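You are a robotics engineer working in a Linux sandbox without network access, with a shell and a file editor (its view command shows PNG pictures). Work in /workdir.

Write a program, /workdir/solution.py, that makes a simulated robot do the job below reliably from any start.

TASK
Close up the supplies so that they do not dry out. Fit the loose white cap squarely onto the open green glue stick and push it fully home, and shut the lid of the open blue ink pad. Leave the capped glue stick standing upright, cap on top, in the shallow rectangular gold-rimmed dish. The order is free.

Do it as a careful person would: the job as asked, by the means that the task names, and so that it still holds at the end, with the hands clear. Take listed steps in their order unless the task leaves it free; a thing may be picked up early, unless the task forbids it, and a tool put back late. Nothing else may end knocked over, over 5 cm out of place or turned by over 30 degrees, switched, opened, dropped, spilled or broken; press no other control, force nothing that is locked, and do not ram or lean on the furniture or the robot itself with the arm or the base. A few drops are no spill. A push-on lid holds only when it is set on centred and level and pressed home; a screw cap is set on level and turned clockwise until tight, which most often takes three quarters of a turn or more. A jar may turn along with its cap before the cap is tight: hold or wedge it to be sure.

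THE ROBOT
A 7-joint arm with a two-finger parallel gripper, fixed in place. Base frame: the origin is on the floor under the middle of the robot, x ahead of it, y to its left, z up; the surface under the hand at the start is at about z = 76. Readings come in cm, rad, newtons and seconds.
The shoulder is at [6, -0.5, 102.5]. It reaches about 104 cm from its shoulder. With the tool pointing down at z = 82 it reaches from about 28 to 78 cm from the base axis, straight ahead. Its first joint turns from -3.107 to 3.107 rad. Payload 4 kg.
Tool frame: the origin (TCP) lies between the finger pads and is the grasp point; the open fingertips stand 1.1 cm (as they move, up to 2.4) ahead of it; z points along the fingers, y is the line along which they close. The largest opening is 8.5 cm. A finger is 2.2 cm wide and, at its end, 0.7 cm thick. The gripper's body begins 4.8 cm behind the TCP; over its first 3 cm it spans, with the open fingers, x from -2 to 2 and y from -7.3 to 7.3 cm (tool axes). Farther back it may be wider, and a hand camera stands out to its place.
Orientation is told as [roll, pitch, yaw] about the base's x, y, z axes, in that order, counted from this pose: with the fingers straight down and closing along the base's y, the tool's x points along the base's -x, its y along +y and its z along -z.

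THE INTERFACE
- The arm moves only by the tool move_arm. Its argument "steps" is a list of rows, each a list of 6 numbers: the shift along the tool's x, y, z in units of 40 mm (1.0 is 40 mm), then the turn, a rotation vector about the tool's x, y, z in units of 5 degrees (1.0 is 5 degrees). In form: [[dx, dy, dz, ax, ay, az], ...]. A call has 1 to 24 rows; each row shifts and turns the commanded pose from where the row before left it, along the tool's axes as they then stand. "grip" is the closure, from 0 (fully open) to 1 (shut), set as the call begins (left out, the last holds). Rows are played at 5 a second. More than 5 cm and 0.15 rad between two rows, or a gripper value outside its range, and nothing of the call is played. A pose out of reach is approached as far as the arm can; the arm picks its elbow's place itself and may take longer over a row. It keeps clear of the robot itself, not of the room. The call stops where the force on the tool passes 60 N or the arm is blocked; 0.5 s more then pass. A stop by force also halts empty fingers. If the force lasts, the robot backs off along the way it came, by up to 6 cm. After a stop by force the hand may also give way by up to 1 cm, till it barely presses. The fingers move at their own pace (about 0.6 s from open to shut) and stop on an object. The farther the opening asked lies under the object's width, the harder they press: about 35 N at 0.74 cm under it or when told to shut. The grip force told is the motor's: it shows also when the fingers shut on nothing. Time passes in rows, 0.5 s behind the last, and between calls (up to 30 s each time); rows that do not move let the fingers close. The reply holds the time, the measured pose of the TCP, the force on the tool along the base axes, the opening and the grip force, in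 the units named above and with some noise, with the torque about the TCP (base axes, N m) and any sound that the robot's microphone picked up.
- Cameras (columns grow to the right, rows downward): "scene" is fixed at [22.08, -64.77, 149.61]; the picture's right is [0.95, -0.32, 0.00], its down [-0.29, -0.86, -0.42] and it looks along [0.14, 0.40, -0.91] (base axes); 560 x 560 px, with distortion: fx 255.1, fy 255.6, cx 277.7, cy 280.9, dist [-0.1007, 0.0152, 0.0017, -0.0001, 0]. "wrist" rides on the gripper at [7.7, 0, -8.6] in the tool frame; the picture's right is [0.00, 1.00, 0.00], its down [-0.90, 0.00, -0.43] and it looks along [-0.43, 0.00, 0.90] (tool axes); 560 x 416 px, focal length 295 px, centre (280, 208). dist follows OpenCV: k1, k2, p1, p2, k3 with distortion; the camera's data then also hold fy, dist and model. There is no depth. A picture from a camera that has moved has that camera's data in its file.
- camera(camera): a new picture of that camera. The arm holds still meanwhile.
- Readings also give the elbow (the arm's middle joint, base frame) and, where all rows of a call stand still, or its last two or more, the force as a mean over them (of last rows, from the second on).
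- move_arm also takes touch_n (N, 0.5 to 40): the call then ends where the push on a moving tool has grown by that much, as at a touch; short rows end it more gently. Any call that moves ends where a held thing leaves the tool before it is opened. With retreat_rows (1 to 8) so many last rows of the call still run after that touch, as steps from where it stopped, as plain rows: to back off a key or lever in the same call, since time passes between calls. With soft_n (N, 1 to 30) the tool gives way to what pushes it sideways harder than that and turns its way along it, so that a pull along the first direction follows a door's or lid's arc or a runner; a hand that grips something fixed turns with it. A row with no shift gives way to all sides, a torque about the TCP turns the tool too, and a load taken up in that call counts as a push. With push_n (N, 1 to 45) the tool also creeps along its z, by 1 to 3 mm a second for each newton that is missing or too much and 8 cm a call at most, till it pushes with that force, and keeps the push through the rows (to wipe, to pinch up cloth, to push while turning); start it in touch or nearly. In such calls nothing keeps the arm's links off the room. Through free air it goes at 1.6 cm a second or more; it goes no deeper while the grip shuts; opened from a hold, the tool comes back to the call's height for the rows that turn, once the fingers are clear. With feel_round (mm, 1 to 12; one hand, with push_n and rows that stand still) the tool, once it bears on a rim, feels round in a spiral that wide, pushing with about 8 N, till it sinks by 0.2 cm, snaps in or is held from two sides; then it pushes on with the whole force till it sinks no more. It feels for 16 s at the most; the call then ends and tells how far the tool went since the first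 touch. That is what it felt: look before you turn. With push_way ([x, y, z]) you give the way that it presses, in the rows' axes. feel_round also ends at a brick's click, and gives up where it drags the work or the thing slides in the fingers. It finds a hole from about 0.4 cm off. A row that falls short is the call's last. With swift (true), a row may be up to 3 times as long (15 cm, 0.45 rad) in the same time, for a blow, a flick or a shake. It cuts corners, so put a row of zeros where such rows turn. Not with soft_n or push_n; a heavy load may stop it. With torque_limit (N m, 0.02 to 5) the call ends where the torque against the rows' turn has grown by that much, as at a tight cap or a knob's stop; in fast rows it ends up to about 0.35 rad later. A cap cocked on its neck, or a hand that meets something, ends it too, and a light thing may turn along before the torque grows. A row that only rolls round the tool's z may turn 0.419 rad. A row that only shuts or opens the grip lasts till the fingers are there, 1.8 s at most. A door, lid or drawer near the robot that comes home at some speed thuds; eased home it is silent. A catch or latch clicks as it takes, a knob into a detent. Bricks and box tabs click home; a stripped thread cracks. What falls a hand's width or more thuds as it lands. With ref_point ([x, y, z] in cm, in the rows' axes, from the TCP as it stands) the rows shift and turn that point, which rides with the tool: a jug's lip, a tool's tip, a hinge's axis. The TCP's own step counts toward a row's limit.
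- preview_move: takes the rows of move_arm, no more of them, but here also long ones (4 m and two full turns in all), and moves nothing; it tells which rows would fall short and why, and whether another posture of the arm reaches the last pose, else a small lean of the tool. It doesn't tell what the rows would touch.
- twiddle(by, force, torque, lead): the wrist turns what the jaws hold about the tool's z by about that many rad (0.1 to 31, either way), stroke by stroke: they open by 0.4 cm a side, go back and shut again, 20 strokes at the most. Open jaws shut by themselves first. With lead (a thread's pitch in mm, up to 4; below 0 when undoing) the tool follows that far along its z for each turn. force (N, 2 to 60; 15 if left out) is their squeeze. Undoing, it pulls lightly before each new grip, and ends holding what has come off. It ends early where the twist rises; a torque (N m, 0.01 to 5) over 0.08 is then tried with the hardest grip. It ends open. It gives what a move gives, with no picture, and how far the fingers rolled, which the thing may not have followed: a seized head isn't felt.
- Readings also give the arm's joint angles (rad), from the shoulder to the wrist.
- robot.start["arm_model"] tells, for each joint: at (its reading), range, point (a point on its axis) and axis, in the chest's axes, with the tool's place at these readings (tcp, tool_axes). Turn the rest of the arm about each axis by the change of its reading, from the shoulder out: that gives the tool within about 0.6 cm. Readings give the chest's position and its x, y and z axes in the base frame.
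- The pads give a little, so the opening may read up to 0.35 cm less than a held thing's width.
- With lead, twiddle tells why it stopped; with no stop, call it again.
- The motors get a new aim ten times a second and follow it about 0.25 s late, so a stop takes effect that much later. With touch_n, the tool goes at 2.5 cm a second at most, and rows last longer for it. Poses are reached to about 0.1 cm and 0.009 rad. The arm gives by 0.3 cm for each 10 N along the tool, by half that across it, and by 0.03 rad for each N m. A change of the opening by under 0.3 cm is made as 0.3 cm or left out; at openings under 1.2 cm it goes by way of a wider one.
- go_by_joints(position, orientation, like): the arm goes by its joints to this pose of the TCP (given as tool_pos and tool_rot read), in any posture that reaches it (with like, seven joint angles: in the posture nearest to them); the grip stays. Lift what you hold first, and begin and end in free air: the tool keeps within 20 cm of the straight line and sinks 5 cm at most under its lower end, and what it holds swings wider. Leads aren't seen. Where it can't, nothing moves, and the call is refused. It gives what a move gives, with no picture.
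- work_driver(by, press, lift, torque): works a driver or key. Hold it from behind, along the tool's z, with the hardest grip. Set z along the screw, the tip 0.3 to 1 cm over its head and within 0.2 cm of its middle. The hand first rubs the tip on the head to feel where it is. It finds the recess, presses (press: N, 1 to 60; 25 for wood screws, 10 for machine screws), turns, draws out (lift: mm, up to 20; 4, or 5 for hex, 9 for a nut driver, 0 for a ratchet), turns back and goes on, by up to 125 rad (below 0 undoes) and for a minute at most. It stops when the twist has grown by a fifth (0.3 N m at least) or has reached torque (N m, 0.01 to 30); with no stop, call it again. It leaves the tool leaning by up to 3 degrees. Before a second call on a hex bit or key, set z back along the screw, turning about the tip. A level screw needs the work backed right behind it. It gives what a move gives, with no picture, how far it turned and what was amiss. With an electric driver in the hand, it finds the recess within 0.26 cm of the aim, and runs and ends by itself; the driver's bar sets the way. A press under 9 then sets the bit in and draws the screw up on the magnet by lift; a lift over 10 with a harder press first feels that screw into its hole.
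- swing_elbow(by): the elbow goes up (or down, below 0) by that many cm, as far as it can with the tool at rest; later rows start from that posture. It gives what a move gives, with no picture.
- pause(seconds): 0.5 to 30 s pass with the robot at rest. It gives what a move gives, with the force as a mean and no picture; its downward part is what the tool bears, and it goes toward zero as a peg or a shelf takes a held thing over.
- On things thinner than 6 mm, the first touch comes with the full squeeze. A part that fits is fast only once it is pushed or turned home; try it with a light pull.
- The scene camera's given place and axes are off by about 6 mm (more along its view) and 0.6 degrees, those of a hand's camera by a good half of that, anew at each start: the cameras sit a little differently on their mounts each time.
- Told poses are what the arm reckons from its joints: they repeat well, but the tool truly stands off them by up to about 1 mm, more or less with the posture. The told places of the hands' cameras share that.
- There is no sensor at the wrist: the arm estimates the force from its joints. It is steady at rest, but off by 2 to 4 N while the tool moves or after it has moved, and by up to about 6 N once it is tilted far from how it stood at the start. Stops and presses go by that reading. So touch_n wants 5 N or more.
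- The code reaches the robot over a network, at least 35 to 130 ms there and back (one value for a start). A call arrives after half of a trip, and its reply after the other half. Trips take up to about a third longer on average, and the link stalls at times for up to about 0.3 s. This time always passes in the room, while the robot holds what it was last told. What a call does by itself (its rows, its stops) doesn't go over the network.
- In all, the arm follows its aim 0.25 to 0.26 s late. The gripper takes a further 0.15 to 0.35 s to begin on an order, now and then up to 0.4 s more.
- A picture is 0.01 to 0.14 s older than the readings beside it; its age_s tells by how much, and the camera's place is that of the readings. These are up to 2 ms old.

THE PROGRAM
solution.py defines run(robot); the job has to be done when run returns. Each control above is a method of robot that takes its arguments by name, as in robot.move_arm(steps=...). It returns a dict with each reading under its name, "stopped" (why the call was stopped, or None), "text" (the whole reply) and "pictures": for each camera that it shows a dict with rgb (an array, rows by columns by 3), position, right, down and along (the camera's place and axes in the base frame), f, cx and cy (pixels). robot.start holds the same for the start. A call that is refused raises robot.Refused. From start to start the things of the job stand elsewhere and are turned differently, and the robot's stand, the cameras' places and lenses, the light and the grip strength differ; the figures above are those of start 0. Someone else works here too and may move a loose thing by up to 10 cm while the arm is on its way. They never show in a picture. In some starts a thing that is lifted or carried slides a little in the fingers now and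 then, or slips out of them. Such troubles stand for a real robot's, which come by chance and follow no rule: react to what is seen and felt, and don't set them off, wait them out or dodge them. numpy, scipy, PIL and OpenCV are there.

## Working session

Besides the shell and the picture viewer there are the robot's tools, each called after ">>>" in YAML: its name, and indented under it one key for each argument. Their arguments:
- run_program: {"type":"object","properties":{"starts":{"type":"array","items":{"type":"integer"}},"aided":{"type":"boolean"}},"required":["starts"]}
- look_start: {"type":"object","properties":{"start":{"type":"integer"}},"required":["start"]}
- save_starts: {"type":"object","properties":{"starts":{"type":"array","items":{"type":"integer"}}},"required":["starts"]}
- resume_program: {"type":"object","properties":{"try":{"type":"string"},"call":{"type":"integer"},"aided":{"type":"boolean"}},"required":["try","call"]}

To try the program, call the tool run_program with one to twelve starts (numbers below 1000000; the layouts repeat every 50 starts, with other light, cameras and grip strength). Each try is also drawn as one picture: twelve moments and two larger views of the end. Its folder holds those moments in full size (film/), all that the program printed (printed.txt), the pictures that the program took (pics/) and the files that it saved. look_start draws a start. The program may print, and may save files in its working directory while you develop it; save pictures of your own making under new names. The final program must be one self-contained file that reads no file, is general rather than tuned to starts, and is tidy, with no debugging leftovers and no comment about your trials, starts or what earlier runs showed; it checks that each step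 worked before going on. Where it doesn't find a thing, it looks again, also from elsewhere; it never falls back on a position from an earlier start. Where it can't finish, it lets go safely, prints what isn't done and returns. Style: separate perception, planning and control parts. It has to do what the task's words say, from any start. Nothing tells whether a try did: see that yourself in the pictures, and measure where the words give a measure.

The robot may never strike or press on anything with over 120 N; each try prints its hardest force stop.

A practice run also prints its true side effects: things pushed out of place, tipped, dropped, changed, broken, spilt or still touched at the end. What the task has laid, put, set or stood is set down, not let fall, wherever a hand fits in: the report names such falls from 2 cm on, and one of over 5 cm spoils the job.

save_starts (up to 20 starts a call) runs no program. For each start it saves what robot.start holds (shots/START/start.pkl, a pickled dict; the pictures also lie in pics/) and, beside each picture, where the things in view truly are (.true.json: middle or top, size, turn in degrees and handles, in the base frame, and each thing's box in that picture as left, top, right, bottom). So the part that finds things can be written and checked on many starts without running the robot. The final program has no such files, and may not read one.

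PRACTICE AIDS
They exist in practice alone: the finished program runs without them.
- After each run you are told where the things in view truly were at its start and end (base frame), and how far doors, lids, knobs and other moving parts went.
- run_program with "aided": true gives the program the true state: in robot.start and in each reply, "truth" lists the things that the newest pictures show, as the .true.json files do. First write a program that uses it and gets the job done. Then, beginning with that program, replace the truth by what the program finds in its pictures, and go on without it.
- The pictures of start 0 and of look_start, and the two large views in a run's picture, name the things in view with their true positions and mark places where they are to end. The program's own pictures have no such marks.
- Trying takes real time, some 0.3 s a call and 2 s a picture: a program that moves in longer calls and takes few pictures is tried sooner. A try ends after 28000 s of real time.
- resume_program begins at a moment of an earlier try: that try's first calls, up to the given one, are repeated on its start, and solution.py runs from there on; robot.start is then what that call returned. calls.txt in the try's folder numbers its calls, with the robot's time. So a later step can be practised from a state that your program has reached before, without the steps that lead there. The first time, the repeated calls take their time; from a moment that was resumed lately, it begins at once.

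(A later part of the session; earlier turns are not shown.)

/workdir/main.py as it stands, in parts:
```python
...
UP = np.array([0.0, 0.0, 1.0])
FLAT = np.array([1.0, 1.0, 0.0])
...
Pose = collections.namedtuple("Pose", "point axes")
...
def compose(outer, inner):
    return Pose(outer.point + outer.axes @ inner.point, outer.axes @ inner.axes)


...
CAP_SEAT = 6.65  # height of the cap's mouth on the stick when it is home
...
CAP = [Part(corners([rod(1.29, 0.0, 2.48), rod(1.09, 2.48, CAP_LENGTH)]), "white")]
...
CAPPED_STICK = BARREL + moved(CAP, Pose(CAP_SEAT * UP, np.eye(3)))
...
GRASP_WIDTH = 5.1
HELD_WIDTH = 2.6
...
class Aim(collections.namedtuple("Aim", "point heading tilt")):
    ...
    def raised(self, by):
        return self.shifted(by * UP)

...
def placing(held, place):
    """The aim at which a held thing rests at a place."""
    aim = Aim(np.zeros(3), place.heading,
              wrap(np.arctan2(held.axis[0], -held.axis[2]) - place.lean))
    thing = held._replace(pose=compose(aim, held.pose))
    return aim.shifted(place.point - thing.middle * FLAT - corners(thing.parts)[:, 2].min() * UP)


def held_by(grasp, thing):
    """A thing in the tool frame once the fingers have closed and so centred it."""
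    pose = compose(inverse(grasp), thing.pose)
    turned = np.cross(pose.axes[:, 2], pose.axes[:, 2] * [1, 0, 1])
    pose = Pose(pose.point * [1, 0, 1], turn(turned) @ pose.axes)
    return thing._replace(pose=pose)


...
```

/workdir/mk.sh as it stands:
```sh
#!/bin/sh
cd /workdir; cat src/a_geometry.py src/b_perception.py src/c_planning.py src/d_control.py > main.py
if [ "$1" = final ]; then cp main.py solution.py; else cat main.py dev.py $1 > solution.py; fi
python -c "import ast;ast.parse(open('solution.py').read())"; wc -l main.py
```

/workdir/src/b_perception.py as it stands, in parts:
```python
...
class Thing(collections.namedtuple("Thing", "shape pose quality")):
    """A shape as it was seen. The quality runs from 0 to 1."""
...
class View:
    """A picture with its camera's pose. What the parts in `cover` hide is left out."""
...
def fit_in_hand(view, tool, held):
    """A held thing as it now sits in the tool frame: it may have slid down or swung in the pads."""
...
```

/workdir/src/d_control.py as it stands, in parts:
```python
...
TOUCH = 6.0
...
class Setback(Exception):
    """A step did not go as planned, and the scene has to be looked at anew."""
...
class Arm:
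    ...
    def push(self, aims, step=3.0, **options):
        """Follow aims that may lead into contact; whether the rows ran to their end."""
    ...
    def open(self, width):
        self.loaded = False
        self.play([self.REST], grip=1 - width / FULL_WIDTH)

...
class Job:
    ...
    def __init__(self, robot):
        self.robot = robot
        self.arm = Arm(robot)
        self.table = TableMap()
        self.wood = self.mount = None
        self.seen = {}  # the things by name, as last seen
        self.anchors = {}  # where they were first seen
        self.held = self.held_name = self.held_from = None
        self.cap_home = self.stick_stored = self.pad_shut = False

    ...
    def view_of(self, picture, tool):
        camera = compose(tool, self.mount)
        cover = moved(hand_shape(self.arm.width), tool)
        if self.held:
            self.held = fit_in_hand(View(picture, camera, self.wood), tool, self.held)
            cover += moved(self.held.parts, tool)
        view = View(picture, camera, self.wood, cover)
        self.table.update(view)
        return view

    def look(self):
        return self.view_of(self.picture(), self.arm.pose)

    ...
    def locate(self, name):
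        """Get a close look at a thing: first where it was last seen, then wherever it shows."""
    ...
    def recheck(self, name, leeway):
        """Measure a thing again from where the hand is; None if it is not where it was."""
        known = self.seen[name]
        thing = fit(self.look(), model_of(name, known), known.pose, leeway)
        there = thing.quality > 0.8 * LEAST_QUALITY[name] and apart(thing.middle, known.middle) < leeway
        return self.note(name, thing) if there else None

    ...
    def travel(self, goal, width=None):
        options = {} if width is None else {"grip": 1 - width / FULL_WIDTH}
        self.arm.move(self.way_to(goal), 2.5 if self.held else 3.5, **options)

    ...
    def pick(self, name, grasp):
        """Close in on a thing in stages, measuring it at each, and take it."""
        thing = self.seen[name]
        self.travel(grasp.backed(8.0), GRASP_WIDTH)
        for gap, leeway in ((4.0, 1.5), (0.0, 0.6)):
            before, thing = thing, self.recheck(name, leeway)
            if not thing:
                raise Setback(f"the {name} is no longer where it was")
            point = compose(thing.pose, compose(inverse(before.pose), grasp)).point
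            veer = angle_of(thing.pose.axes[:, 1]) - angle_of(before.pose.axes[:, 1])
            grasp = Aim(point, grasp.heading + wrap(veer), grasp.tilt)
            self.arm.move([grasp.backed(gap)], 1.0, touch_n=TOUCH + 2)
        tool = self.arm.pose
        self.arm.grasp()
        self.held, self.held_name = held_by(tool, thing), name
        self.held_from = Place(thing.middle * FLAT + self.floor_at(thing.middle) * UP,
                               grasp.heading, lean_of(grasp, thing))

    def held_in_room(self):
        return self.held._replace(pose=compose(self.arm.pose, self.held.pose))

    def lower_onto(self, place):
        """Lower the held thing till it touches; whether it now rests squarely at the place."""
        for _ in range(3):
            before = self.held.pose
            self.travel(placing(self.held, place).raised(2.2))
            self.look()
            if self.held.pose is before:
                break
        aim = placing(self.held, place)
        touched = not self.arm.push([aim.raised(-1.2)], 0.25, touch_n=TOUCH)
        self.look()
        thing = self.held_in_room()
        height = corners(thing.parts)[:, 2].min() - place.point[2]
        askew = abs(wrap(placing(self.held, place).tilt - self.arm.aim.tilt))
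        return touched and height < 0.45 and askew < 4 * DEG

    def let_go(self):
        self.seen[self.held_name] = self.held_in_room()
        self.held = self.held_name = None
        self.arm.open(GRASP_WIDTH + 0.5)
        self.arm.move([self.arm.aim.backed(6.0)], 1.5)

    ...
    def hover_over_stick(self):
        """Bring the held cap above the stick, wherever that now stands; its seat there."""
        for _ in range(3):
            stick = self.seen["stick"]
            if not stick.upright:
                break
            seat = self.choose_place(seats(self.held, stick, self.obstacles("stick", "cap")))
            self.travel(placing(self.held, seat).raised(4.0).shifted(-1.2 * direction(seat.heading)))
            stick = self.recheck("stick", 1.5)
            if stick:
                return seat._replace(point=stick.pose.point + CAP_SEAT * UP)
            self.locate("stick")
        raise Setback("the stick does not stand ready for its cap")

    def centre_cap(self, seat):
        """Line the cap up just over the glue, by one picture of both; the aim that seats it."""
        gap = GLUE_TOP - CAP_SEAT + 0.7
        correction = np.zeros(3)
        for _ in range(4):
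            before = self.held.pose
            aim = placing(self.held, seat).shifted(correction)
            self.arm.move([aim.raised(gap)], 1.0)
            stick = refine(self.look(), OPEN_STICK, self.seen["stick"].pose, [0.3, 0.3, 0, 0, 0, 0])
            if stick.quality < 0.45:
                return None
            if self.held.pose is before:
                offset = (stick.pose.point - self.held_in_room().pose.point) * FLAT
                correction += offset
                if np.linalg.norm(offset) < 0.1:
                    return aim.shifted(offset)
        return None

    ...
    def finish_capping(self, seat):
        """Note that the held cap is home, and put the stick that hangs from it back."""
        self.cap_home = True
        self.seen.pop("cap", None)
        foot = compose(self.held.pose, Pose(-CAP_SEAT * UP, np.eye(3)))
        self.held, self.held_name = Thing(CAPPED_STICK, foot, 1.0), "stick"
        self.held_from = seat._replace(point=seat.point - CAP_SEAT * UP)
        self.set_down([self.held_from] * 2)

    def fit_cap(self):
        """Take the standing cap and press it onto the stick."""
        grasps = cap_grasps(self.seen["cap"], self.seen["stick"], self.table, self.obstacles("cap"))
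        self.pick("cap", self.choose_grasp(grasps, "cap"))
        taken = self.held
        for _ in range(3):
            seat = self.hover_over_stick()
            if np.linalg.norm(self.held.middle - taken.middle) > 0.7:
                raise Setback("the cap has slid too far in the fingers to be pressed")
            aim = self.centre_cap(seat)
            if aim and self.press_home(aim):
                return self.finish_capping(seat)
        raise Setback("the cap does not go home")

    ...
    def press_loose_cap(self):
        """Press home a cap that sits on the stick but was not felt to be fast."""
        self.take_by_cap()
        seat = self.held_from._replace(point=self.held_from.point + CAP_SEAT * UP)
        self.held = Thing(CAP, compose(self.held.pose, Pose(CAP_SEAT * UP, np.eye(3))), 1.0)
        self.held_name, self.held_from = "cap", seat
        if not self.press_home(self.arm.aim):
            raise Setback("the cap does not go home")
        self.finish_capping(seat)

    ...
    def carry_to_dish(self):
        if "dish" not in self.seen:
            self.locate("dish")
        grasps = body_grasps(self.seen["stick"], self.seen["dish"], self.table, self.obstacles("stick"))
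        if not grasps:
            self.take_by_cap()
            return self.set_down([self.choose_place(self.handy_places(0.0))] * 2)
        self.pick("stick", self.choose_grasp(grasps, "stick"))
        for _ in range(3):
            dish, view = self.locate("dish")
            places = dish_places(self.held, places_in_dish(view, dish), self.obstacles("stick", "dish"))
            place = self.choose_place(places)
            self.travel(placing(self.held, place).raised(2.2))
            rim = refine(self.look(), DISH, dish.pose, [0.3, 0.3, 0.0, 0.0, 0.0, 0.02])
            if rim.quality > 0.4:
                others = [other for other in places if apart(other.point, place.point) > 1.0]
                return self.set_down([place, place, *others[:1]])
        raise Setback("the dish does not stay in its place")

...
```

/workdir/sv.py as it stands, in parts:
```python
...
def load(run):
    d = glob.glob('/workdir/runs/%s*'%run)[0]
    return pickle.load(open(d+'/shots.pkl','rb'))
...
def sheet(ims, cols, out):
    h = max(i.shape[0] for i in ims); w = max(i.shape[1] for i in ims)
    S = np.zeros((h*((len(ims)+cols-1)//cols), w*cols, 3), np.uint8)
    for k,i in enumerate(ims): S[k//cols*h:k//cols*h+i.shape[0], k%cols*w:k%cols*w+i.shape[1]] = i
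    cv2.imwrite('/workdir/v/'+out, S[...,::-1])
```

```bash
cd /workdir; sed -n '48,100p' runs/014_start3/log.txt | cut -c1-200
```

```text
  note cap cap q0.86 mid [ 55.92 -30.3   77.35] ax [0. 0. 1.] TRUE [55.9, -30.4, 77.3] tilt 0
    #34 move n=7 {'touch_n': 8.0} [55.84, -30.29, 82.97] F [-0.3, -1.8, -1.2] w 5.13 0.0 q [-0.5, 0.8, 0.1, 1.3, -0.1, 1.0, 0.1] t 94.6  
> recheck cap
  shot 10 
  note cap cap q0.87 mid [ 55.88 -30.32  77.35] ax [0. 0. 1.] TRUE [55.9, -30.4, 77.3] tilt 0
    #36 move n=7 {'touch_n': 8.0} [55.79, -30.33, 78.92] F [1.5, -0.7, 0.0] w 5.13 0.1 q [-0.5, 0.9, 0.1, 1.3, -0.1, 0.9, 0.1] t 97.4  
    #37 move n=1 {'grip': 0.8} [55.79, -30.33, 78.92] F [1.5, -0.7, 0.1] w 2.65 32.9 q [-0.5, 0.9, 0.1, 1.3, -0.1, 0.9, 0.1] t 98.6  
    #38 move n=2  [55.79, -30.33, 78.92] F [1.4, -0.7, 0.1] w 2.65 32.8 q [-0.5, 0.9, 0.1, 1.3, -0.1, 0.9, 0.1] t 99.6  
> hover_over_stick
    #40 move n=16  [43.89, -15.97, 89.65] F [0.2, -1.2, -1.3] w 2.48 37.0 q [-0.4, 0.4, 0.0, 1.8, -0.0, 0.9, 0.0] t 103.4  
> recheck stick
  shot 11 held cap q0.11 mid [ 43.95 -15.99  88.08] ax [ 0.   -0.01  1.  ] TRUE [44.0, -16.1, 91.6] tilt 0
  note stick open q0.51 mid [ 45.07 -16.46  80.15] ax [0. 0. 1.] TRUE [45.1, -16.5, 80.1] tilt 0
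> centre_cap
    #42 move n=5  [44.96, -16.47, 88.02] F [1.2, -1.0, -1.3] w 2.48 36.9 q [-0.4, 0.5, 0.0, 1.8, -0.0, 0.8, 0.0] t 107.5  
  shot 12 held cap q0.49 mid [ 44.9  -16.42  84.17] ax [ 0.02 -0.01  1.  ] SLID TRUE [45.0, -16.6, 90.0] tilt 0
    #44 move n=5  [45.01, -16.46, 90.34] F [1.2, -0.6, -0.2] w 2.48 36.5 q [-0.4, 0.4, 0.0, 1.8, -0.0, 0.9, 0.0] t 111.2  
  shot 13 held cap q0.36 mid [ 45.05 -16.45  86.49] ax [-0.  0.  1.] TRUE [45.1, -16.5, 92.3] tilt 1
> press_home
    #46 move n=7 {'touch_n': 6.0} [45.0, -16.47, 88.68] F [1.6, -1.4, -1.1] w 2.48 36.7 q [-0.4, 0.4, 0.0, 1.8, -0.0, 0.8, 0.0] t 115.2  
    #47 move n=5  [45.06, -16.49, 87.79] F [1.5, -2.0, 0.1] w 2.48 37.0 q [-0.4, 0.5, 0.0, 1.9, -0.0, 0.8, 0.0] t 116.7  
    #48 move n=3  [45.03, -16.49, 87.56] F [0.8, -2.0, 0.3] w 2.48 37.0 q [-0.4, 0.5, 0.0, 1.9, -0.0, 0.8, 0.0] t 117.9  
    #49 move n=3  [45.03, -16.48, 87.35] F [0.7, -1.9, 1.1] w 2.48 36.8 q [-0.4, 0.5, 0.0, 1.9, -0.0, 0.8, 0.0] t 119.0  
    #50 move n=3  [45.05, -16.49, 87.16] F [0.4, -1.7, 0.9] w 2.48 36.4 q [-0.4, 0.5, 0.0, 1.9, -0.0, 0.8, 0.0] t 120.2  
    #51 move n=3  [45.03, -16.5, 86.96] F [1.6, -1.4, 0.1] w 2.48 36.6 q [-0.4, 0.5, 0.0, 1.9, -0.0, 0.8, 0.0] t 121.4  
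    #52 move n=3  [45.03, -16.49, 86.79] F [1.8, -2.5, 0.3] w 2.48 36.3 q [-0.4, 0.5, 0.0, 1.9, -0.0, 0.8, 0.0] t 122.5  
    #53 move n=3  [45.06, -16.51, 86.59] F [1.0, -2.0, 0.7] w 2.48 36.8 q [-0.4, 0.5, 0.0, 1.9, -0.0, 0.8, 0.0] t 123.7  
    #54 move n=3  [45.04, -16.48, 86.39] F [0.6, -1.1, 0.0] w 2.48 36.6 q [-0.4, 0.5, 0.0, 1.9, -0.0, 0.8, 0.0] t 124.9  
    #55 move n=8  [45.08, -16.48, 89.98] F [0.2, -1.3, -0.9] w 2.48 37.3 q [-0.4, 0.4, 0.0, 1.8, -0.0, 0.9, 0.0] t 127.0  
  shot 14 held cap q0.43 mid [ 44.88 -16.39  85.84] ax [ 0.02 -0.    1.  ] SLID TRUE [45.1, -16.6, 92.0] tilt 1
< press_home False
> hover_over_stick
    #58 move n=4  [44.03, -16.1, 92.28] F [-0.1, -1.8, 0.2] w 2.48 36.2 q [-0.4, 0.4, 0.0, 1.8, -0.0, 0.9, 0.0] t 130.5  
> recheck stick
  shot 15 held cap q0.29 mid [ 43.91 -16.04  88.14] ax [0. 0. 1.] TRUE [44.0, -16.2, 94.3] tilt 2
  note stick open q0.48 mid [ 45.2  -16.54  80.15] ax [0. 0. 1.] TRUE [45.1, -16.5, 80.1] tilt 0
< fit_cap raised Setback('the cap has slid too far in the fingers to be pressed')
> free_hand
    #60 move n=5  [44.07, -16.11, 94.46] F [1.2, -0.1, -0.6] w 2.48 36.4 q [-0.4, 0.3, 0.0, 1.8, -0.0, 1.0, 0.0] t 134.2  
> lower_onto
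    #61 move n=15  [55.95, -30.4, 83.74] F [1.1, -0.7, -0.3] w 2.48 36.8 q [-0.5, 0.8, 0.1, 1.3, -0.1, 1.0, 0.1] t 138.0  
  shot 16 held cap q0.31 mid [ 55.85 -30.34  79.6 ] ax [0.   0.01 1.  ] TRUE [55.9, -30.5, 85.7] tilt 3
    #63 move n=16 {'touch_n': 6.0} [55.95, -30.37, 80.39] F [1.1, -0.4, 1.1] w 2.48 36.4 q [-0.5, 0.9, 0.1, 1.3, -0.1, 0.9, 0.1] t 144.0  
  shot 17 held cap q0.24 mid [ 55.85 -30.3   76.25] ax [0. 0. 1.] TRUE [55.9, -30.5, 82.4] tilt 3
< lower_onto False
    #65 move n=5  [56.02, -30.37, 82.61] F [2.6, -2.0, -1.9] w 2.48 37.2 q [-0.5, 0.8, 0.1, 1.3, -0.1, 0.9, 0.1] t 147.1  
> lower_onto
    #66 move n=3  [55.97, -30.35, 83.77] F [1.4, -2.7, -0.4] w 2.48 37.2 q [-0.5, 0.8, 0.1, 1.3, -0.1, 1.0, 0.1] t 148.2  
  shot 18 held cap q0.32 mid [ 55.87 -30.29  79.63] ax [0.   0.01 1.  ] TRUE [55.9, -30.4, 85.7] tilt 3
    #68 move n=16 {'touch_n': 6.0} [55.97, -30.38, 80.43] F [1.3, 0.1, -1.0] w 2.48 37.1 q [-0.5, 0.9, 0.1, 1.3, -0.1, 0.9, 0.1] t 153.9  
  shot 19 held cap q0.26 mid [ 55.87 -30.32  76.29] ax [0.   0.01 1.  ] TRUE [55.9, -30.4, 82.4] tilt 3
< lower_onto False
    #70 move n=5  [55.99, -30.38, 82.66] F [1.0, -0.6, 0.7] w 2.48 36.3 q [-0.5, 0.8, 0.1, 1.3, -0.1, 0.9, 0.1] t 157.5  
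```

```bash
cd /workdir; cat > x.py <<'EOF'
from sv import *
S = load('014')
ims=[cv2.resize(S[k]['picture']['rgb'],None,fx=1.1,fy=1.1) for k in (10,11,12,16)]
sheet(ims,2,'a.png')
EOF
OMP_NUM_THREADS=1 python x.py; grep -n "#3[6-9]\|#40" runs/014_start3/calls.txt | head; sed -n 36,42p runs/014_start3/calls.txt | cut -c1-600
```

```text
36 97.4 s move_arm
37 98.6 s move_arm
38 99.6 s move_arm
39 99.7 s preview_move
40 103.4 s move_arm
41 103.5 s camera
42 107.5 s move_arm
```

View /workdir/v/a.png

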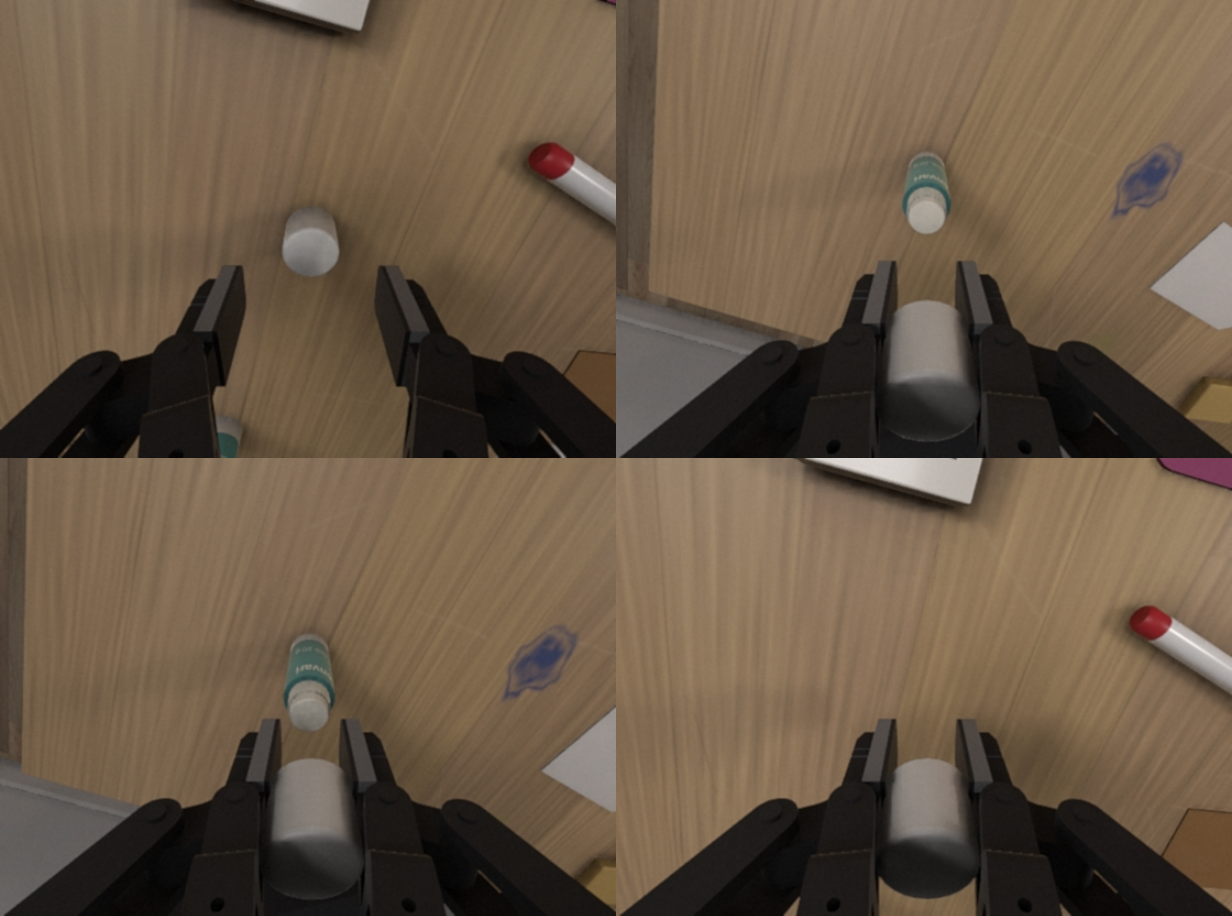

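```bash
cd /workdir; python - <<'EOF'
p='src/d_control.py'; s=open(p).read()
def rep(a,b):
    global s
    assert s.count(a)==1,(s.count(a),a); s=s.replace(a,b)
rep('''        self.held = self.held_name = self.held_from = None
        self.cap_home''','''        self.held = self.held_name = self.held_from = None  # the held thing is in the tool frame
        self.taken = None  # the held thing as it was grasped
        self.cap_home''')
rep('''        if self.held:
            self.held = fit_in_hand(View(picture, camera, self.wood), tool, self.held)
            cover +=''','''        if self.held:
            if self.hold_known:
                self.held = fit_in_hand(View(picture, camera, self.wood), tool, self.held)
            cover +=''')
rep('''        self.held, self.held_name = held_by(tool, thing), name
''','''        self.hold(name, held_by(tool, thing))
''')
rep('''    def held_in_room(self):''','''    def hold(self, name, thing):
        self.held = self.taken = thing._replace(quality=1.0)
        self.held_name = name

    @property
    def hold_known(self):
        """Whether the held thing last showed where it is thought to be."""
        return self.held.quality > 0.25

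    def verify_hold(self, leeway):
        if not self.hold_known or np.linalg.norm(self.held.middle - self.taken.middle) > leeway:
            raise Setback(f"the {self.held_name} has shifted in the fingers")

    def held_in_room(self):''')
rep('''            self.travel(placing(self.held, place).raised(2.2))
            self.look()
            if self.held.pose is before:
                break
        aim = placing(self.held, place)
        touched =''','''            self.travel(placing(self.held, place).raised(2.2 if self.hold_known else 8.0))
            self.look()
            if self.held.pose is before:
                break
        aim = placing(self.held, place)
        if not self.hold_known:
            self.arm.push([aim._replace(point=aim.point * FLAT + (place.point[2] + 2.0) * UP)],
                          0.3, touch_n=TOUCH)
            return True
        touched =''')
rep('''        self.arm.open(GRASP_WIDTH + 0.5)
''','''        self.arm.open(HELD_WIDTH + 0.7)
        self.arm.open(GRASP_WIDTH + 0.5)
''')
rep('''            stick = self.recheck("stick", 1.5)
            if stick:''','''            stick = self.recheck("stick", 1.5)
            self.verify_hold(0.6)
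            if stick:''')
rep('''            if stick.quality < 0.45:
                return None''','''            self.verify_hold(0.6)
            if stick.quality < 0.45:
                return None''')
rep('''        self.held, self.held_name = Thing(CAPPED_STICK, foot, 1.0), "stick"
''','''        self.hold("stick", Thing(CAPPED_STICK, foot, 1.0))
''')
rep('''        taken = self.held
''','')
rep('''            if np.linalg.norm(self.held.middle - taken.middle) > 0.7:
                raise Setback("the cap has slid too far in the fingers to be pressed")
''','')
rep('''        self.held = Thing(CAP, compose(self.held.pose, Pose(CAP_SEAT * UP, np.eye(3))), 1.0)
        self.held_name, self.held_from = "cap", seat
''','''        self.hold("cap", Thing(CAP, compose(self.held.pose, Pose(CAP_SEAT * UP, np.eye(3))), 1.0))
        self.held_from = seat
''')
rep('''            dish, view = self.locate("dish")
''','''            dish, view = self.locate("dish")
            self.verify_hold(2.2)
''')
rep('''            if rim.quality > 0.4:''','''            self.verify_hold(2.2)
            if rim.quality > 0.4:''')
open(p,'w').write(s)
EOF
./mk.sh
cat > lg.sh <<'EOF'
#!/bin/sh
# compact log: lg.sh RUNGLOB
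for d in runs/$1*; do echo "== $d"; grep -v "^    #" $d/log.txt | grep -v "^  shot [0-9]* $" | grep -v "^> recheck" | sed 's/ax \[0\. 0\. 1\.\]//; s/  */ /g' | cut -c1-150; done
EOF
chmod +x lg.sh
```

```text
1345 main.py
```

>>> run_program:
  starts: [3,0]
  aided: true

```text
start 3: the program ran to its end; ended at 185 s after 90 calls; force stops 0; side effects: none; picture: runs/015_start3/film.png
truly, at the start (base frame, cm): glue stick middle [45.1, -16.5, 80.1], turned -149.0 degrees; blue ink pad lid middle [64.6, -41.5, 80.5], turned to 110.1 degrees (shut 0.0, open 150.0); gold-rimmed dish middle [35.2, -85.9, 77.1], turned 135.0 degrees; glue stick cap middle [55.9, -30.4, 77.3], turned 135.0 degrees
truly, at the end (base frame, cm): glue stick middle [35.0, -88.5, 80.8], turned -153.0 degrees; blue ink pad lid middle [68.7, -37.4, 77.6], turned to -0.0 degrees (shut 0.0, open 150.0); gold-rimmed dish middle [35.2, -85.9, 77.1], turned 135.0 degrees; ball-tipped scoring stylus middle [22.0, -72.9, 76.4], turned 23.0 degrees; pencil middle [33.9, -59.4, 76.4], turned -137.0 degrees; camper card middle [40.4, -75.2, 76.6], its own corners [[46.7, -74.7, 76.5], [41.7, -69.0, 76.7], [34.0, -75.7, 76.5], [39.0, -81.4, 76.4]], 100% lying open; card with little trees middle [40.2, -76.1, 76.5], its own corners [[46.5, -75.2, 76.4], [41.2, -69.8, 76.6], [33.9, -76.9, 76.3], [39.2, -82.4, 76.3]], 100% lying open; glue stick cap middle [35.0, -88.5, 84.6], turned 139.0 degrees; peach striped card middle [41.0, -76.6, 76.3], its own corners [[47.3, -75.6, 76.3], [41.8, -70.3, 76.6], [34.7, -77.5, 76.3], [40.1, -82.9, 76.3]], 100% lying open; gold diamond charm middle [35.8, -82.7, 76.8], turned 160.0 degrees; width stop middle [41.8, -80.4, 78.0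], slid to 0.0 (shut 0.0, open 9.0); hello stamp middle [26.2, -51.6, 77.5], turned 139.0 degrees; black offcut middle [46.9, -69.0, 76.6], its own corners [[52.3, -67.5, 76.4], [43.8, -64.3, 76.3], [41.4, -70.4, 76.5], [50.0, -73.7, 76.5]], 100% lying open; gold aeroplane middle [38.0, -86.2, 76.8], turned 157.0 degrees; clear charm box middle [50.0, -59.1, 77.6], turned 123.0 degrees; gold button middle [50.0, -59.4, 76.8], turned -123.0 degrees
truly, parts that move: blue ink pad lid turns from 0 (shut) to 150 (open) degrees: 110.1 at the start, 0 to 110.1 on the way, -0 at the end; red ink pad lid turns from 0 (shut) to 150 (open) degrees: -0 at the start, -0 to -0 on the way, -0 at the end; width stop slides from 0 (shut) to 90 (open) mm: 0 at the start, 0 to 0 on the way, 0 at the end
Done.
t=185 calls=90 pics=25 cpu=54

start 0: the program ran to its end; ended at 200 s after 96 calls; force stops 0; side effects: none; picture: runs/015_start0/film.png
truly, at the start (base frame, cm): glue stick middle [65.4, -24.7, 80.1], turned -111.0 degrees; blue ink pad lid middle [64.6, -41.5, 80.5], turned to 110.1 degrees (shut 0.0, open 150.0); gold-rimmed dish middle [35.2, -85.9, 77.1], turned 135.0 degrees; glue stick cap middle [55.9, -30.4, 77.3], turned 135.0 degrees; white chipboard tag middle [26.9, -35.4, 76.1], turned 126.0 degrees; red marker middle [48.8, -44.4, 76.8], turned 121.0 degrees
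truly, at the end (base frame, cm): glue stick middle [35.1, -88.7, 80.8], turned -165.0 degrees; blue ink pad lid middle [68.8, -37.5, 77.6], turned to -0.0 degrees (shut 0.0, open 150.0); gold-rimmed dish middle [35.2, -85.9, 77.1], turned 135.0 degrees; ball-tipped scoring stylus middle [22.0, -72.9, 76.4], turned 23.0 degrees; pencil middle [33.9, -59.4, 76.4], turned -137.0 degrees; camper card middle [40.4, -75.2, 76.6], its own corners [[46.7, -74.7, 76.5], [41.7, -69.0, 76.7], [34.0, -75.7, 76.5], [39.0, -81.4, 76.4]], 100% lying open; card with little trees middle [40.2, -76.1, 76.5], its own corners [[46.5, -75.2, 76.4], [41.2, -69.8, 76.6], [33.9, -76.9, 76.3], [39.2, -82.4, 76.3]], 100% lying open; peach striped card middle [41.0, -76.6, 76.3], its own corners [[47.3, -75.6, 76.3], [41.8, -70.3, 76.6], [34.7, -77.5, 76.3], [40.1, -82.9, 76.3]], 100% lying open; glue stick cap middle [35.1, -88.7, 84.6], turned 74.0 degrees; gold diamond charm middle [35.8, -82.7, 76.8], turned 160.0 degrees; width stop middle [41.8, -80.4, 78.0], slid to 0.0 (shut 0.0, open 9.0); black offcut middle [46.9, -69.0, 76.6], its own corners [[52.3, -67.5, 76.4], [43.8, -64.3, 76.3], [41.4, -70.4, 76.5], [50.0, -73.7, 76.5]], 100% lying open; gold aeroplane middle [38.0, -86.2, 76.8], turned 157.0 degrees; gold button middle [46.8, -59.0, 76.8], turned -106.0 degrees; clear charm box middle [50.0, -59.1, 77.6], turned 123.0 degrees; gold button middle [50.0, -59.4, 76.8], turned -123.0 degrees
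truly, parts that move: blue ink pad lid turns from 0 (shut) to 150 (open) degrees: 110.1 at the start, -0 to 110.1 on the way, -0 at the end; red ink pad lid turns from 0 (shut) to 150 (open) degrees: -0 at the start, -0 to -0 on the way, -0 at the end; trimmer rail turns from 0 (shut) to 100 (open) degrees: -0 at the start, -0 to -0 on the way, -0 at the end; width stop slides from 0 (shut) to 90 (open) mm: 0 at the start, 0 to 0 on the way, 0 at the end
Done.
t=200 calls=96 pics=27 cpu=60
```

```bash
cd /workdir; sed -n '50,200p' runs/015_start3/log.txt | cut -c1-170; cat runs/014_start3/printed.txt | head -3
```

```text
> recheck cap
  shot 10 
  note cap cap q0.87 mid [ 55.88 -30.31  77.35] ax [0. 0. 1.] TRUE [55.9, -30.4, 77.3] tilt 0
    #36 move n=7 {'touch_n': 8.0} [55.87, -30.28, 78.87] F [2.1, -1.1, 1.6] w 5.07 0.1 q [-0.5, 0.9, 0.1, 1.3, -0.1, 0.9, 0.1] t 90.1  
    #37 move n=1 {'grip': 0.8} [55.88, -30.28, 78.88] F [2.1, -1.1, 1.6] w 2.65 34.7 q [-0.5, 0.9, 0.1, 1.3, -0.1, 0.9, 0.1] t 91.2  
    #38 move n=2  [55.88, -30.28, 78.88] F [2.1, -1.1, 1.7] w 2.65 34.6 q [-0.5, 0.9, 0.1, 1.3, -0.1, 0.9, 0.1] t 92.3  
> hover_over_stick
    #40 move n=16  [44.02, -16.01, 89.44] F [1.3, -1.5, -0.7] w 2.65 34.8 q [-0.4, 0.4, 0.1, 1.9, -0.0, 0.9, 0.0] t 96.2  
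> recheck stick
  shot 11 held cap q0.57 mid [ 44.04 -16.01  87.92] ax [ 0. -0.  1.] TRUE [44.0, -16.1, 87.9] tilt 1
  note stick open q0.52 mid [ 45.08 -16.47  80.15] ax [0. 0. 1.] TRUE [45.1, -16.5, 80.1] tilt 0
> centre_cap
    #42 move n=5  [45.1, -16.46, 87.8] F [-0.1, -2.4, -0.8] w 2.65 34.7 q [-0.4, 0.5, 0.1, 1.8, -0.0, 0.8, 0.0] t 99.3  
  shot 12 held cap q0.47 mid [ 45.12 -16.46  86.28] ax [ 0. -0.  1.] TRUE [45.1, -16.5, 86.3] tilt 1
> press_home
    #44 move n=7 {'touch_n': 6.0} [45.01, -16.45, 86.16] F [1.0, -0.8, -0.8] w 2.65 34.6 q [-0.4, 0.5, 0.1, 1.9, -0.0, 0.8, 0.0] t 103.1  
    #45 move n=5  [45.13, -16.47, 85.6] F [0.3, -0.8, 5.7] w 2.65 34.2 q [-0.4, 0.5, 0.1, 1.9, -0.1, 0.8, 0.1] t 104.7  
    #46 move n=3  [45.11, -16.47, 85.58] F [0.1, -1.1, 9.3] w 2.65 35.2 q [-0.4, 0.5, 0.1, 1.9, -0.1, 0.8, 0.0] t 105.8  
    #47 move n=3  [45.12, -16.46, 85.48] F [-0.3, -0.6, 11.3] w 2.65 34.9 q [-0.4, 0.5, 0.1, 1.9, -0.1, 0.8, 0.1] t 107.0  snap
    #48 move n=6  [45.04, -16.45, 87.47] F [0.7, 0.2, -0.8] w 2.65 34.0 q [-0.4, 0.5, 0.1, 1.8, -0.0, 0.8, 0.0] t 108.8  
  shot 13 held cap q0.56 mid [ 45.06 -16.45  85.95] ax [-0. -0.  1.] TRUE [45.0, -16.5, 86.0] tilt 1
< press_home True
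> lower_onto
    #50 move n=3  [45.04, -16.45, 87.65] F [0.8, 0.6, -0.4] w 2.65 34.1 q [-0.4, 0.5, 0.1, 1.8, -0.0, 0.8, 0.0] t 111.4  
  shot 14 held capped q0.64 mid [ 45.06 -16.44  82.81] ax [-0. -0.  1.] TRUE [45.0, -16.5, 82.3] tilt 0
    #52 move n=16 {'touch_n': 6.0} [45.05, -16.42, 85.5] F [1.5, -1.5, 0.1] w 2.65 34.5 q [-0.4, 0.5, 0.1, 1.9, -0.1, 0.8, 0.0] t 116.7 stopped in row 12: the force on th
    #53 move n=3  [45.06, -16.43, 85.5] F [1.5, -1.4, -0.1] w 2.65 33.9 q [-0.4, 0.5, 0.1, 1.9, -0.1, 0.8, 0.0] t 117.9  
  shot 15 held capped q0.65 mid [ 45.08 -16.42  80.66] ax [-0. -0.  1.] TRUE [45.1, -16.5, 80.2] tilt 0
< lower_onto True
> let_go
    #55 move n=1 {'grip': 0.61} [45.06, -16.43, 85.5] F [1.7, -1.5, -0.5] w 3.33 0.0 q [-0.4, 0.5, 0.1, 1.9, -0.1, 0.8, 0.0] t 121.4  
    #56 move n=1 {'grip': 0.34} [45.06, -16.43, 85.5] F [1.8, -1.6, -0.6] w 5.64 0.2 q [-0.4, 0.5, 0.1, 1.9, -0.1, 0.8, 0.0] t 122.6  
    #57 move n=7  [45.06, -16.43, 91.49] F [0.2, -0.4, -0.2] w 5.64 0.1 q [-0.3, 0.4, 0.1, 1.8, -0.0, 0.9, 0.0] t 124.5  
> locate stick
    #59 move n=8  [48.04, -17.76, 104.35] F [-0.8, -1.4, 0.0] w 5.64 0.0 q [-0.3, 0.5, 0.1, 1.2, -0.0, 1.6, 0.0] t 126.8  
  shot 16 
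  note stick capped q0.81 mid [ 45.09 -16.42  80.68] ax [0. 0. 1.] TRUE [45.0, -16.5, 80.1] tilt 0
> carry_to_dish
> pick stick
    #62 move n=19 {'grip': 0.4} [42.17, -9.6, 85.58] F [2.9, 0.9, 1.5] w 5.13 0.0 q [1.2, 1.0, 0.9, 2.4, 1.1, 0.4, -2.8] t 133.6  
> recheck stick
  shot 17 
  note stick capped q0.63 mid [ 44.99 -16.49  80.68] ax [0. 0. 1.] TRUE [45.0, -16.5, 80.1] tilt 0
    #64 move n=7 {'touch_n': 8.0} [43.43, -12.83, 83.66] F [1.9, -0.9, 1.8] w 5.13 0.1 q [1.2, 1.2, 1.1, 2.4, 1.1, 0.1, -2.8] t 136.4  
> recheck stick
  shot 18 
  note stick capped q0.59 mid [ 45.   -16.51  80.68] ax [0. 0. 1.] TRUE [45.0, -16.5, 80.1] tilt 0
    #66 move n=7 {'touch_n': 8.0} [44.74, -16.05, 81.64] F [2.8, -0.7, 1.4] w 5.13 0.1 q [1.1, 1.4, 1.2, 2.4, 1.0, -0.2, -2.6] t 139.3  
    #67 move n=1 {'grip': 0.8} [44.74, -16.05, 81.65] F [3.0, -0.8, 1.6] w 2.48 39.4 q [1.1, 1.4, 1.2, 2.4, 1.0, -0.2, -2.6] t 141.2  
    #68 move n=2  [44.74, -16.05, 81.64] F [3.0, -0.7, 1.7] w 2.48 39.4 q [1.1, 1.4, 1.2, 2.4, 1.0, -0.2, -2.6] t 142.2  
> locate dish
    #70 move n=24  [34.0, -61.23, 93.52] F [1.5, -0.2, 1.0] w 2.48 39.6 q [-0.3, 1.1, 1.5, 1.8, 1.2, -1.0, -2.0] t 147.6  
    #71 move n=7  [29.71, -69.33, 94.44] F [1.9, -0.8, -1.1] w 2.48 39.9 q [-0.6, 1.1, 1.5, 1.6, 1.3, -1.0, -2.1] t 149.7  
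    #72 move n=3  [29.51, -69.41, 94.22] F [2.2, -0.3, 0.1] w 2.48 39.9 q [-0.6, 1.1, 1.5, 1.6, 1.3, -1.0, -2.1] t 150.9  
  shot 19 held capped q0.65 mid [ 29.59 -69.64  93.15] ax [ 0.08 -0.25  0.96] TRUE [29.5, -69.5, 92.7] tilt 15
  note dish dish q0.64 mid [ 35.3  -85.99  77.95] ax [0. 0. 1.] TRUE [35.2, -85.9, 77.1] tilt 0
    #75 move n=14  [34.8, -88.01, 84.36] F [2.1, -0.2, 1.4] w 2.48 40.0 q [-0.8, 1.5, 1.3, 1.0, 0.9, -0.6, -2.1] t 157.5  
  shot 20 held capped q0.65 mid [ 34.96 -88.5   83.39] ax [ 0. -0.  1.] TRUE [34.9, -88.5, 82.9] tilt 1
> lower_onto
    #77 move n=3  [34.81, -88.01, 84.38] F [2.1, -0.2, 1.5] w 2.48 39.6 q [-0.8, 1.5, 1.3, 1.0, 0.9, -0.6, -2.1] t 160.7  
  shot 21 held capped q0.65 mid [ 34.97 -88.5   83.41] ax [ 0. -0.  1.] TRUE [34.9, -88.5, 82.9] tilt 1
    #79 move n=16 {'touch_n': 6.0} [34.82, -88.07, 82.29] F [2.8, -0.6, 2.8] w 2.48 39.8 q [-0.8, 1.5, 1.3, 1.0, 0.9, -0.6, -2.1] t 165.8 stopped in row 13: the force on 
    #80 move n=3  [34.83, -88.07, 82.29] F [2.7, -0.5, 2.4] w 2.48 39.9 q [-0.8, 1.5, 1.3, 1.0, 0.9, -0.6, -2.1] t 166.9  
  shot 22 held capped q0.64 mid [ 34.99 -88.57  81.33] ax [-0.  0.  1.] TRUE [34.9, -88.6, 80.8] tilt 1
< lower_onto True
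> let_go
    #82 move n=1 {'grip': 0.61} [34.83, -88.08, 82.3] F [3.5, -0.7, 1.4] w 3.37 0.1 q [-0.9, 1.5, 1.3, 0.9, 0.9, -0.6, -2.1] t 170.1  
    #83 move n=1 {'grip': 0.34} [34.83, -88.08, 82.3] F [3.6, -0.6, 1.5] w 5.58 0.0 q [-0.9, 1.5, 1.3, 0.9, 0.9, -0.6, -2.1] t 171.2  
    #84 move n=6  [33.17, -83.1, 85.23] F [1.1, -0.4, 0.0] w 5.58 0.0 q [-0.7, 1.5, 1.4, 1.2, 0.8, -0.7, -1.9] t 173.0  
> locate stick
    #86 move n=10  [29.33, -72.03, 97.71] F [1.2, -0.6, -0.5] w 5.58 0.0 q [-0.6, 1.1, 1.5, 1.4, 1.4, -1.1, -2.2] t 175.6  
  shot 23 
  note stick capped q0.71 mid [ 35.12 -88.65  81.27] ax [0. 0. 1.] TRUE [35.0, -88.5, 80.8] tilt 0
> locate dish
    #89 move n=6  [29.44, -69.51, 94.33] F [1.2, -1.8, 1.2] w 5.58 0.1 q [-0.6, 1.1, 1.5, 1.6, 1.3, -1.0, -2.1] t 185.0  
  shot 24 
  note dish dish q0.55 mid [ 35.31 -86.    77.95] ax [0. 0. 1.] TRUE [35.2, -85.9, 77.1] tilt 0
Setback: the cap has slid too far in the fingers to be pressed.
Setback: the cap finds no firm footing.
Setback: the cap finds no firm footing.
```

View /workdir/runs/015_start3/film.png

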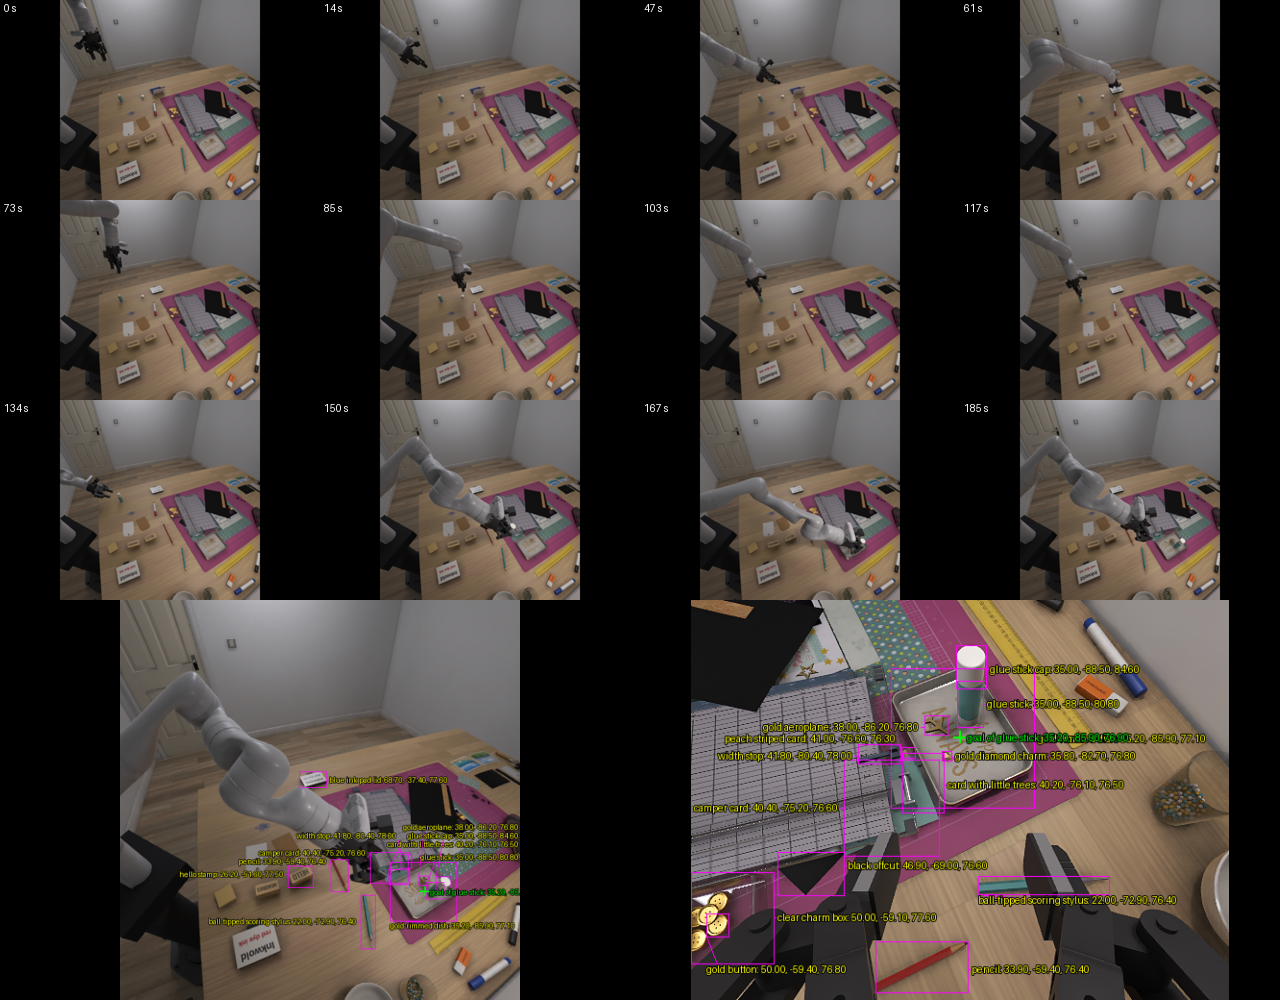

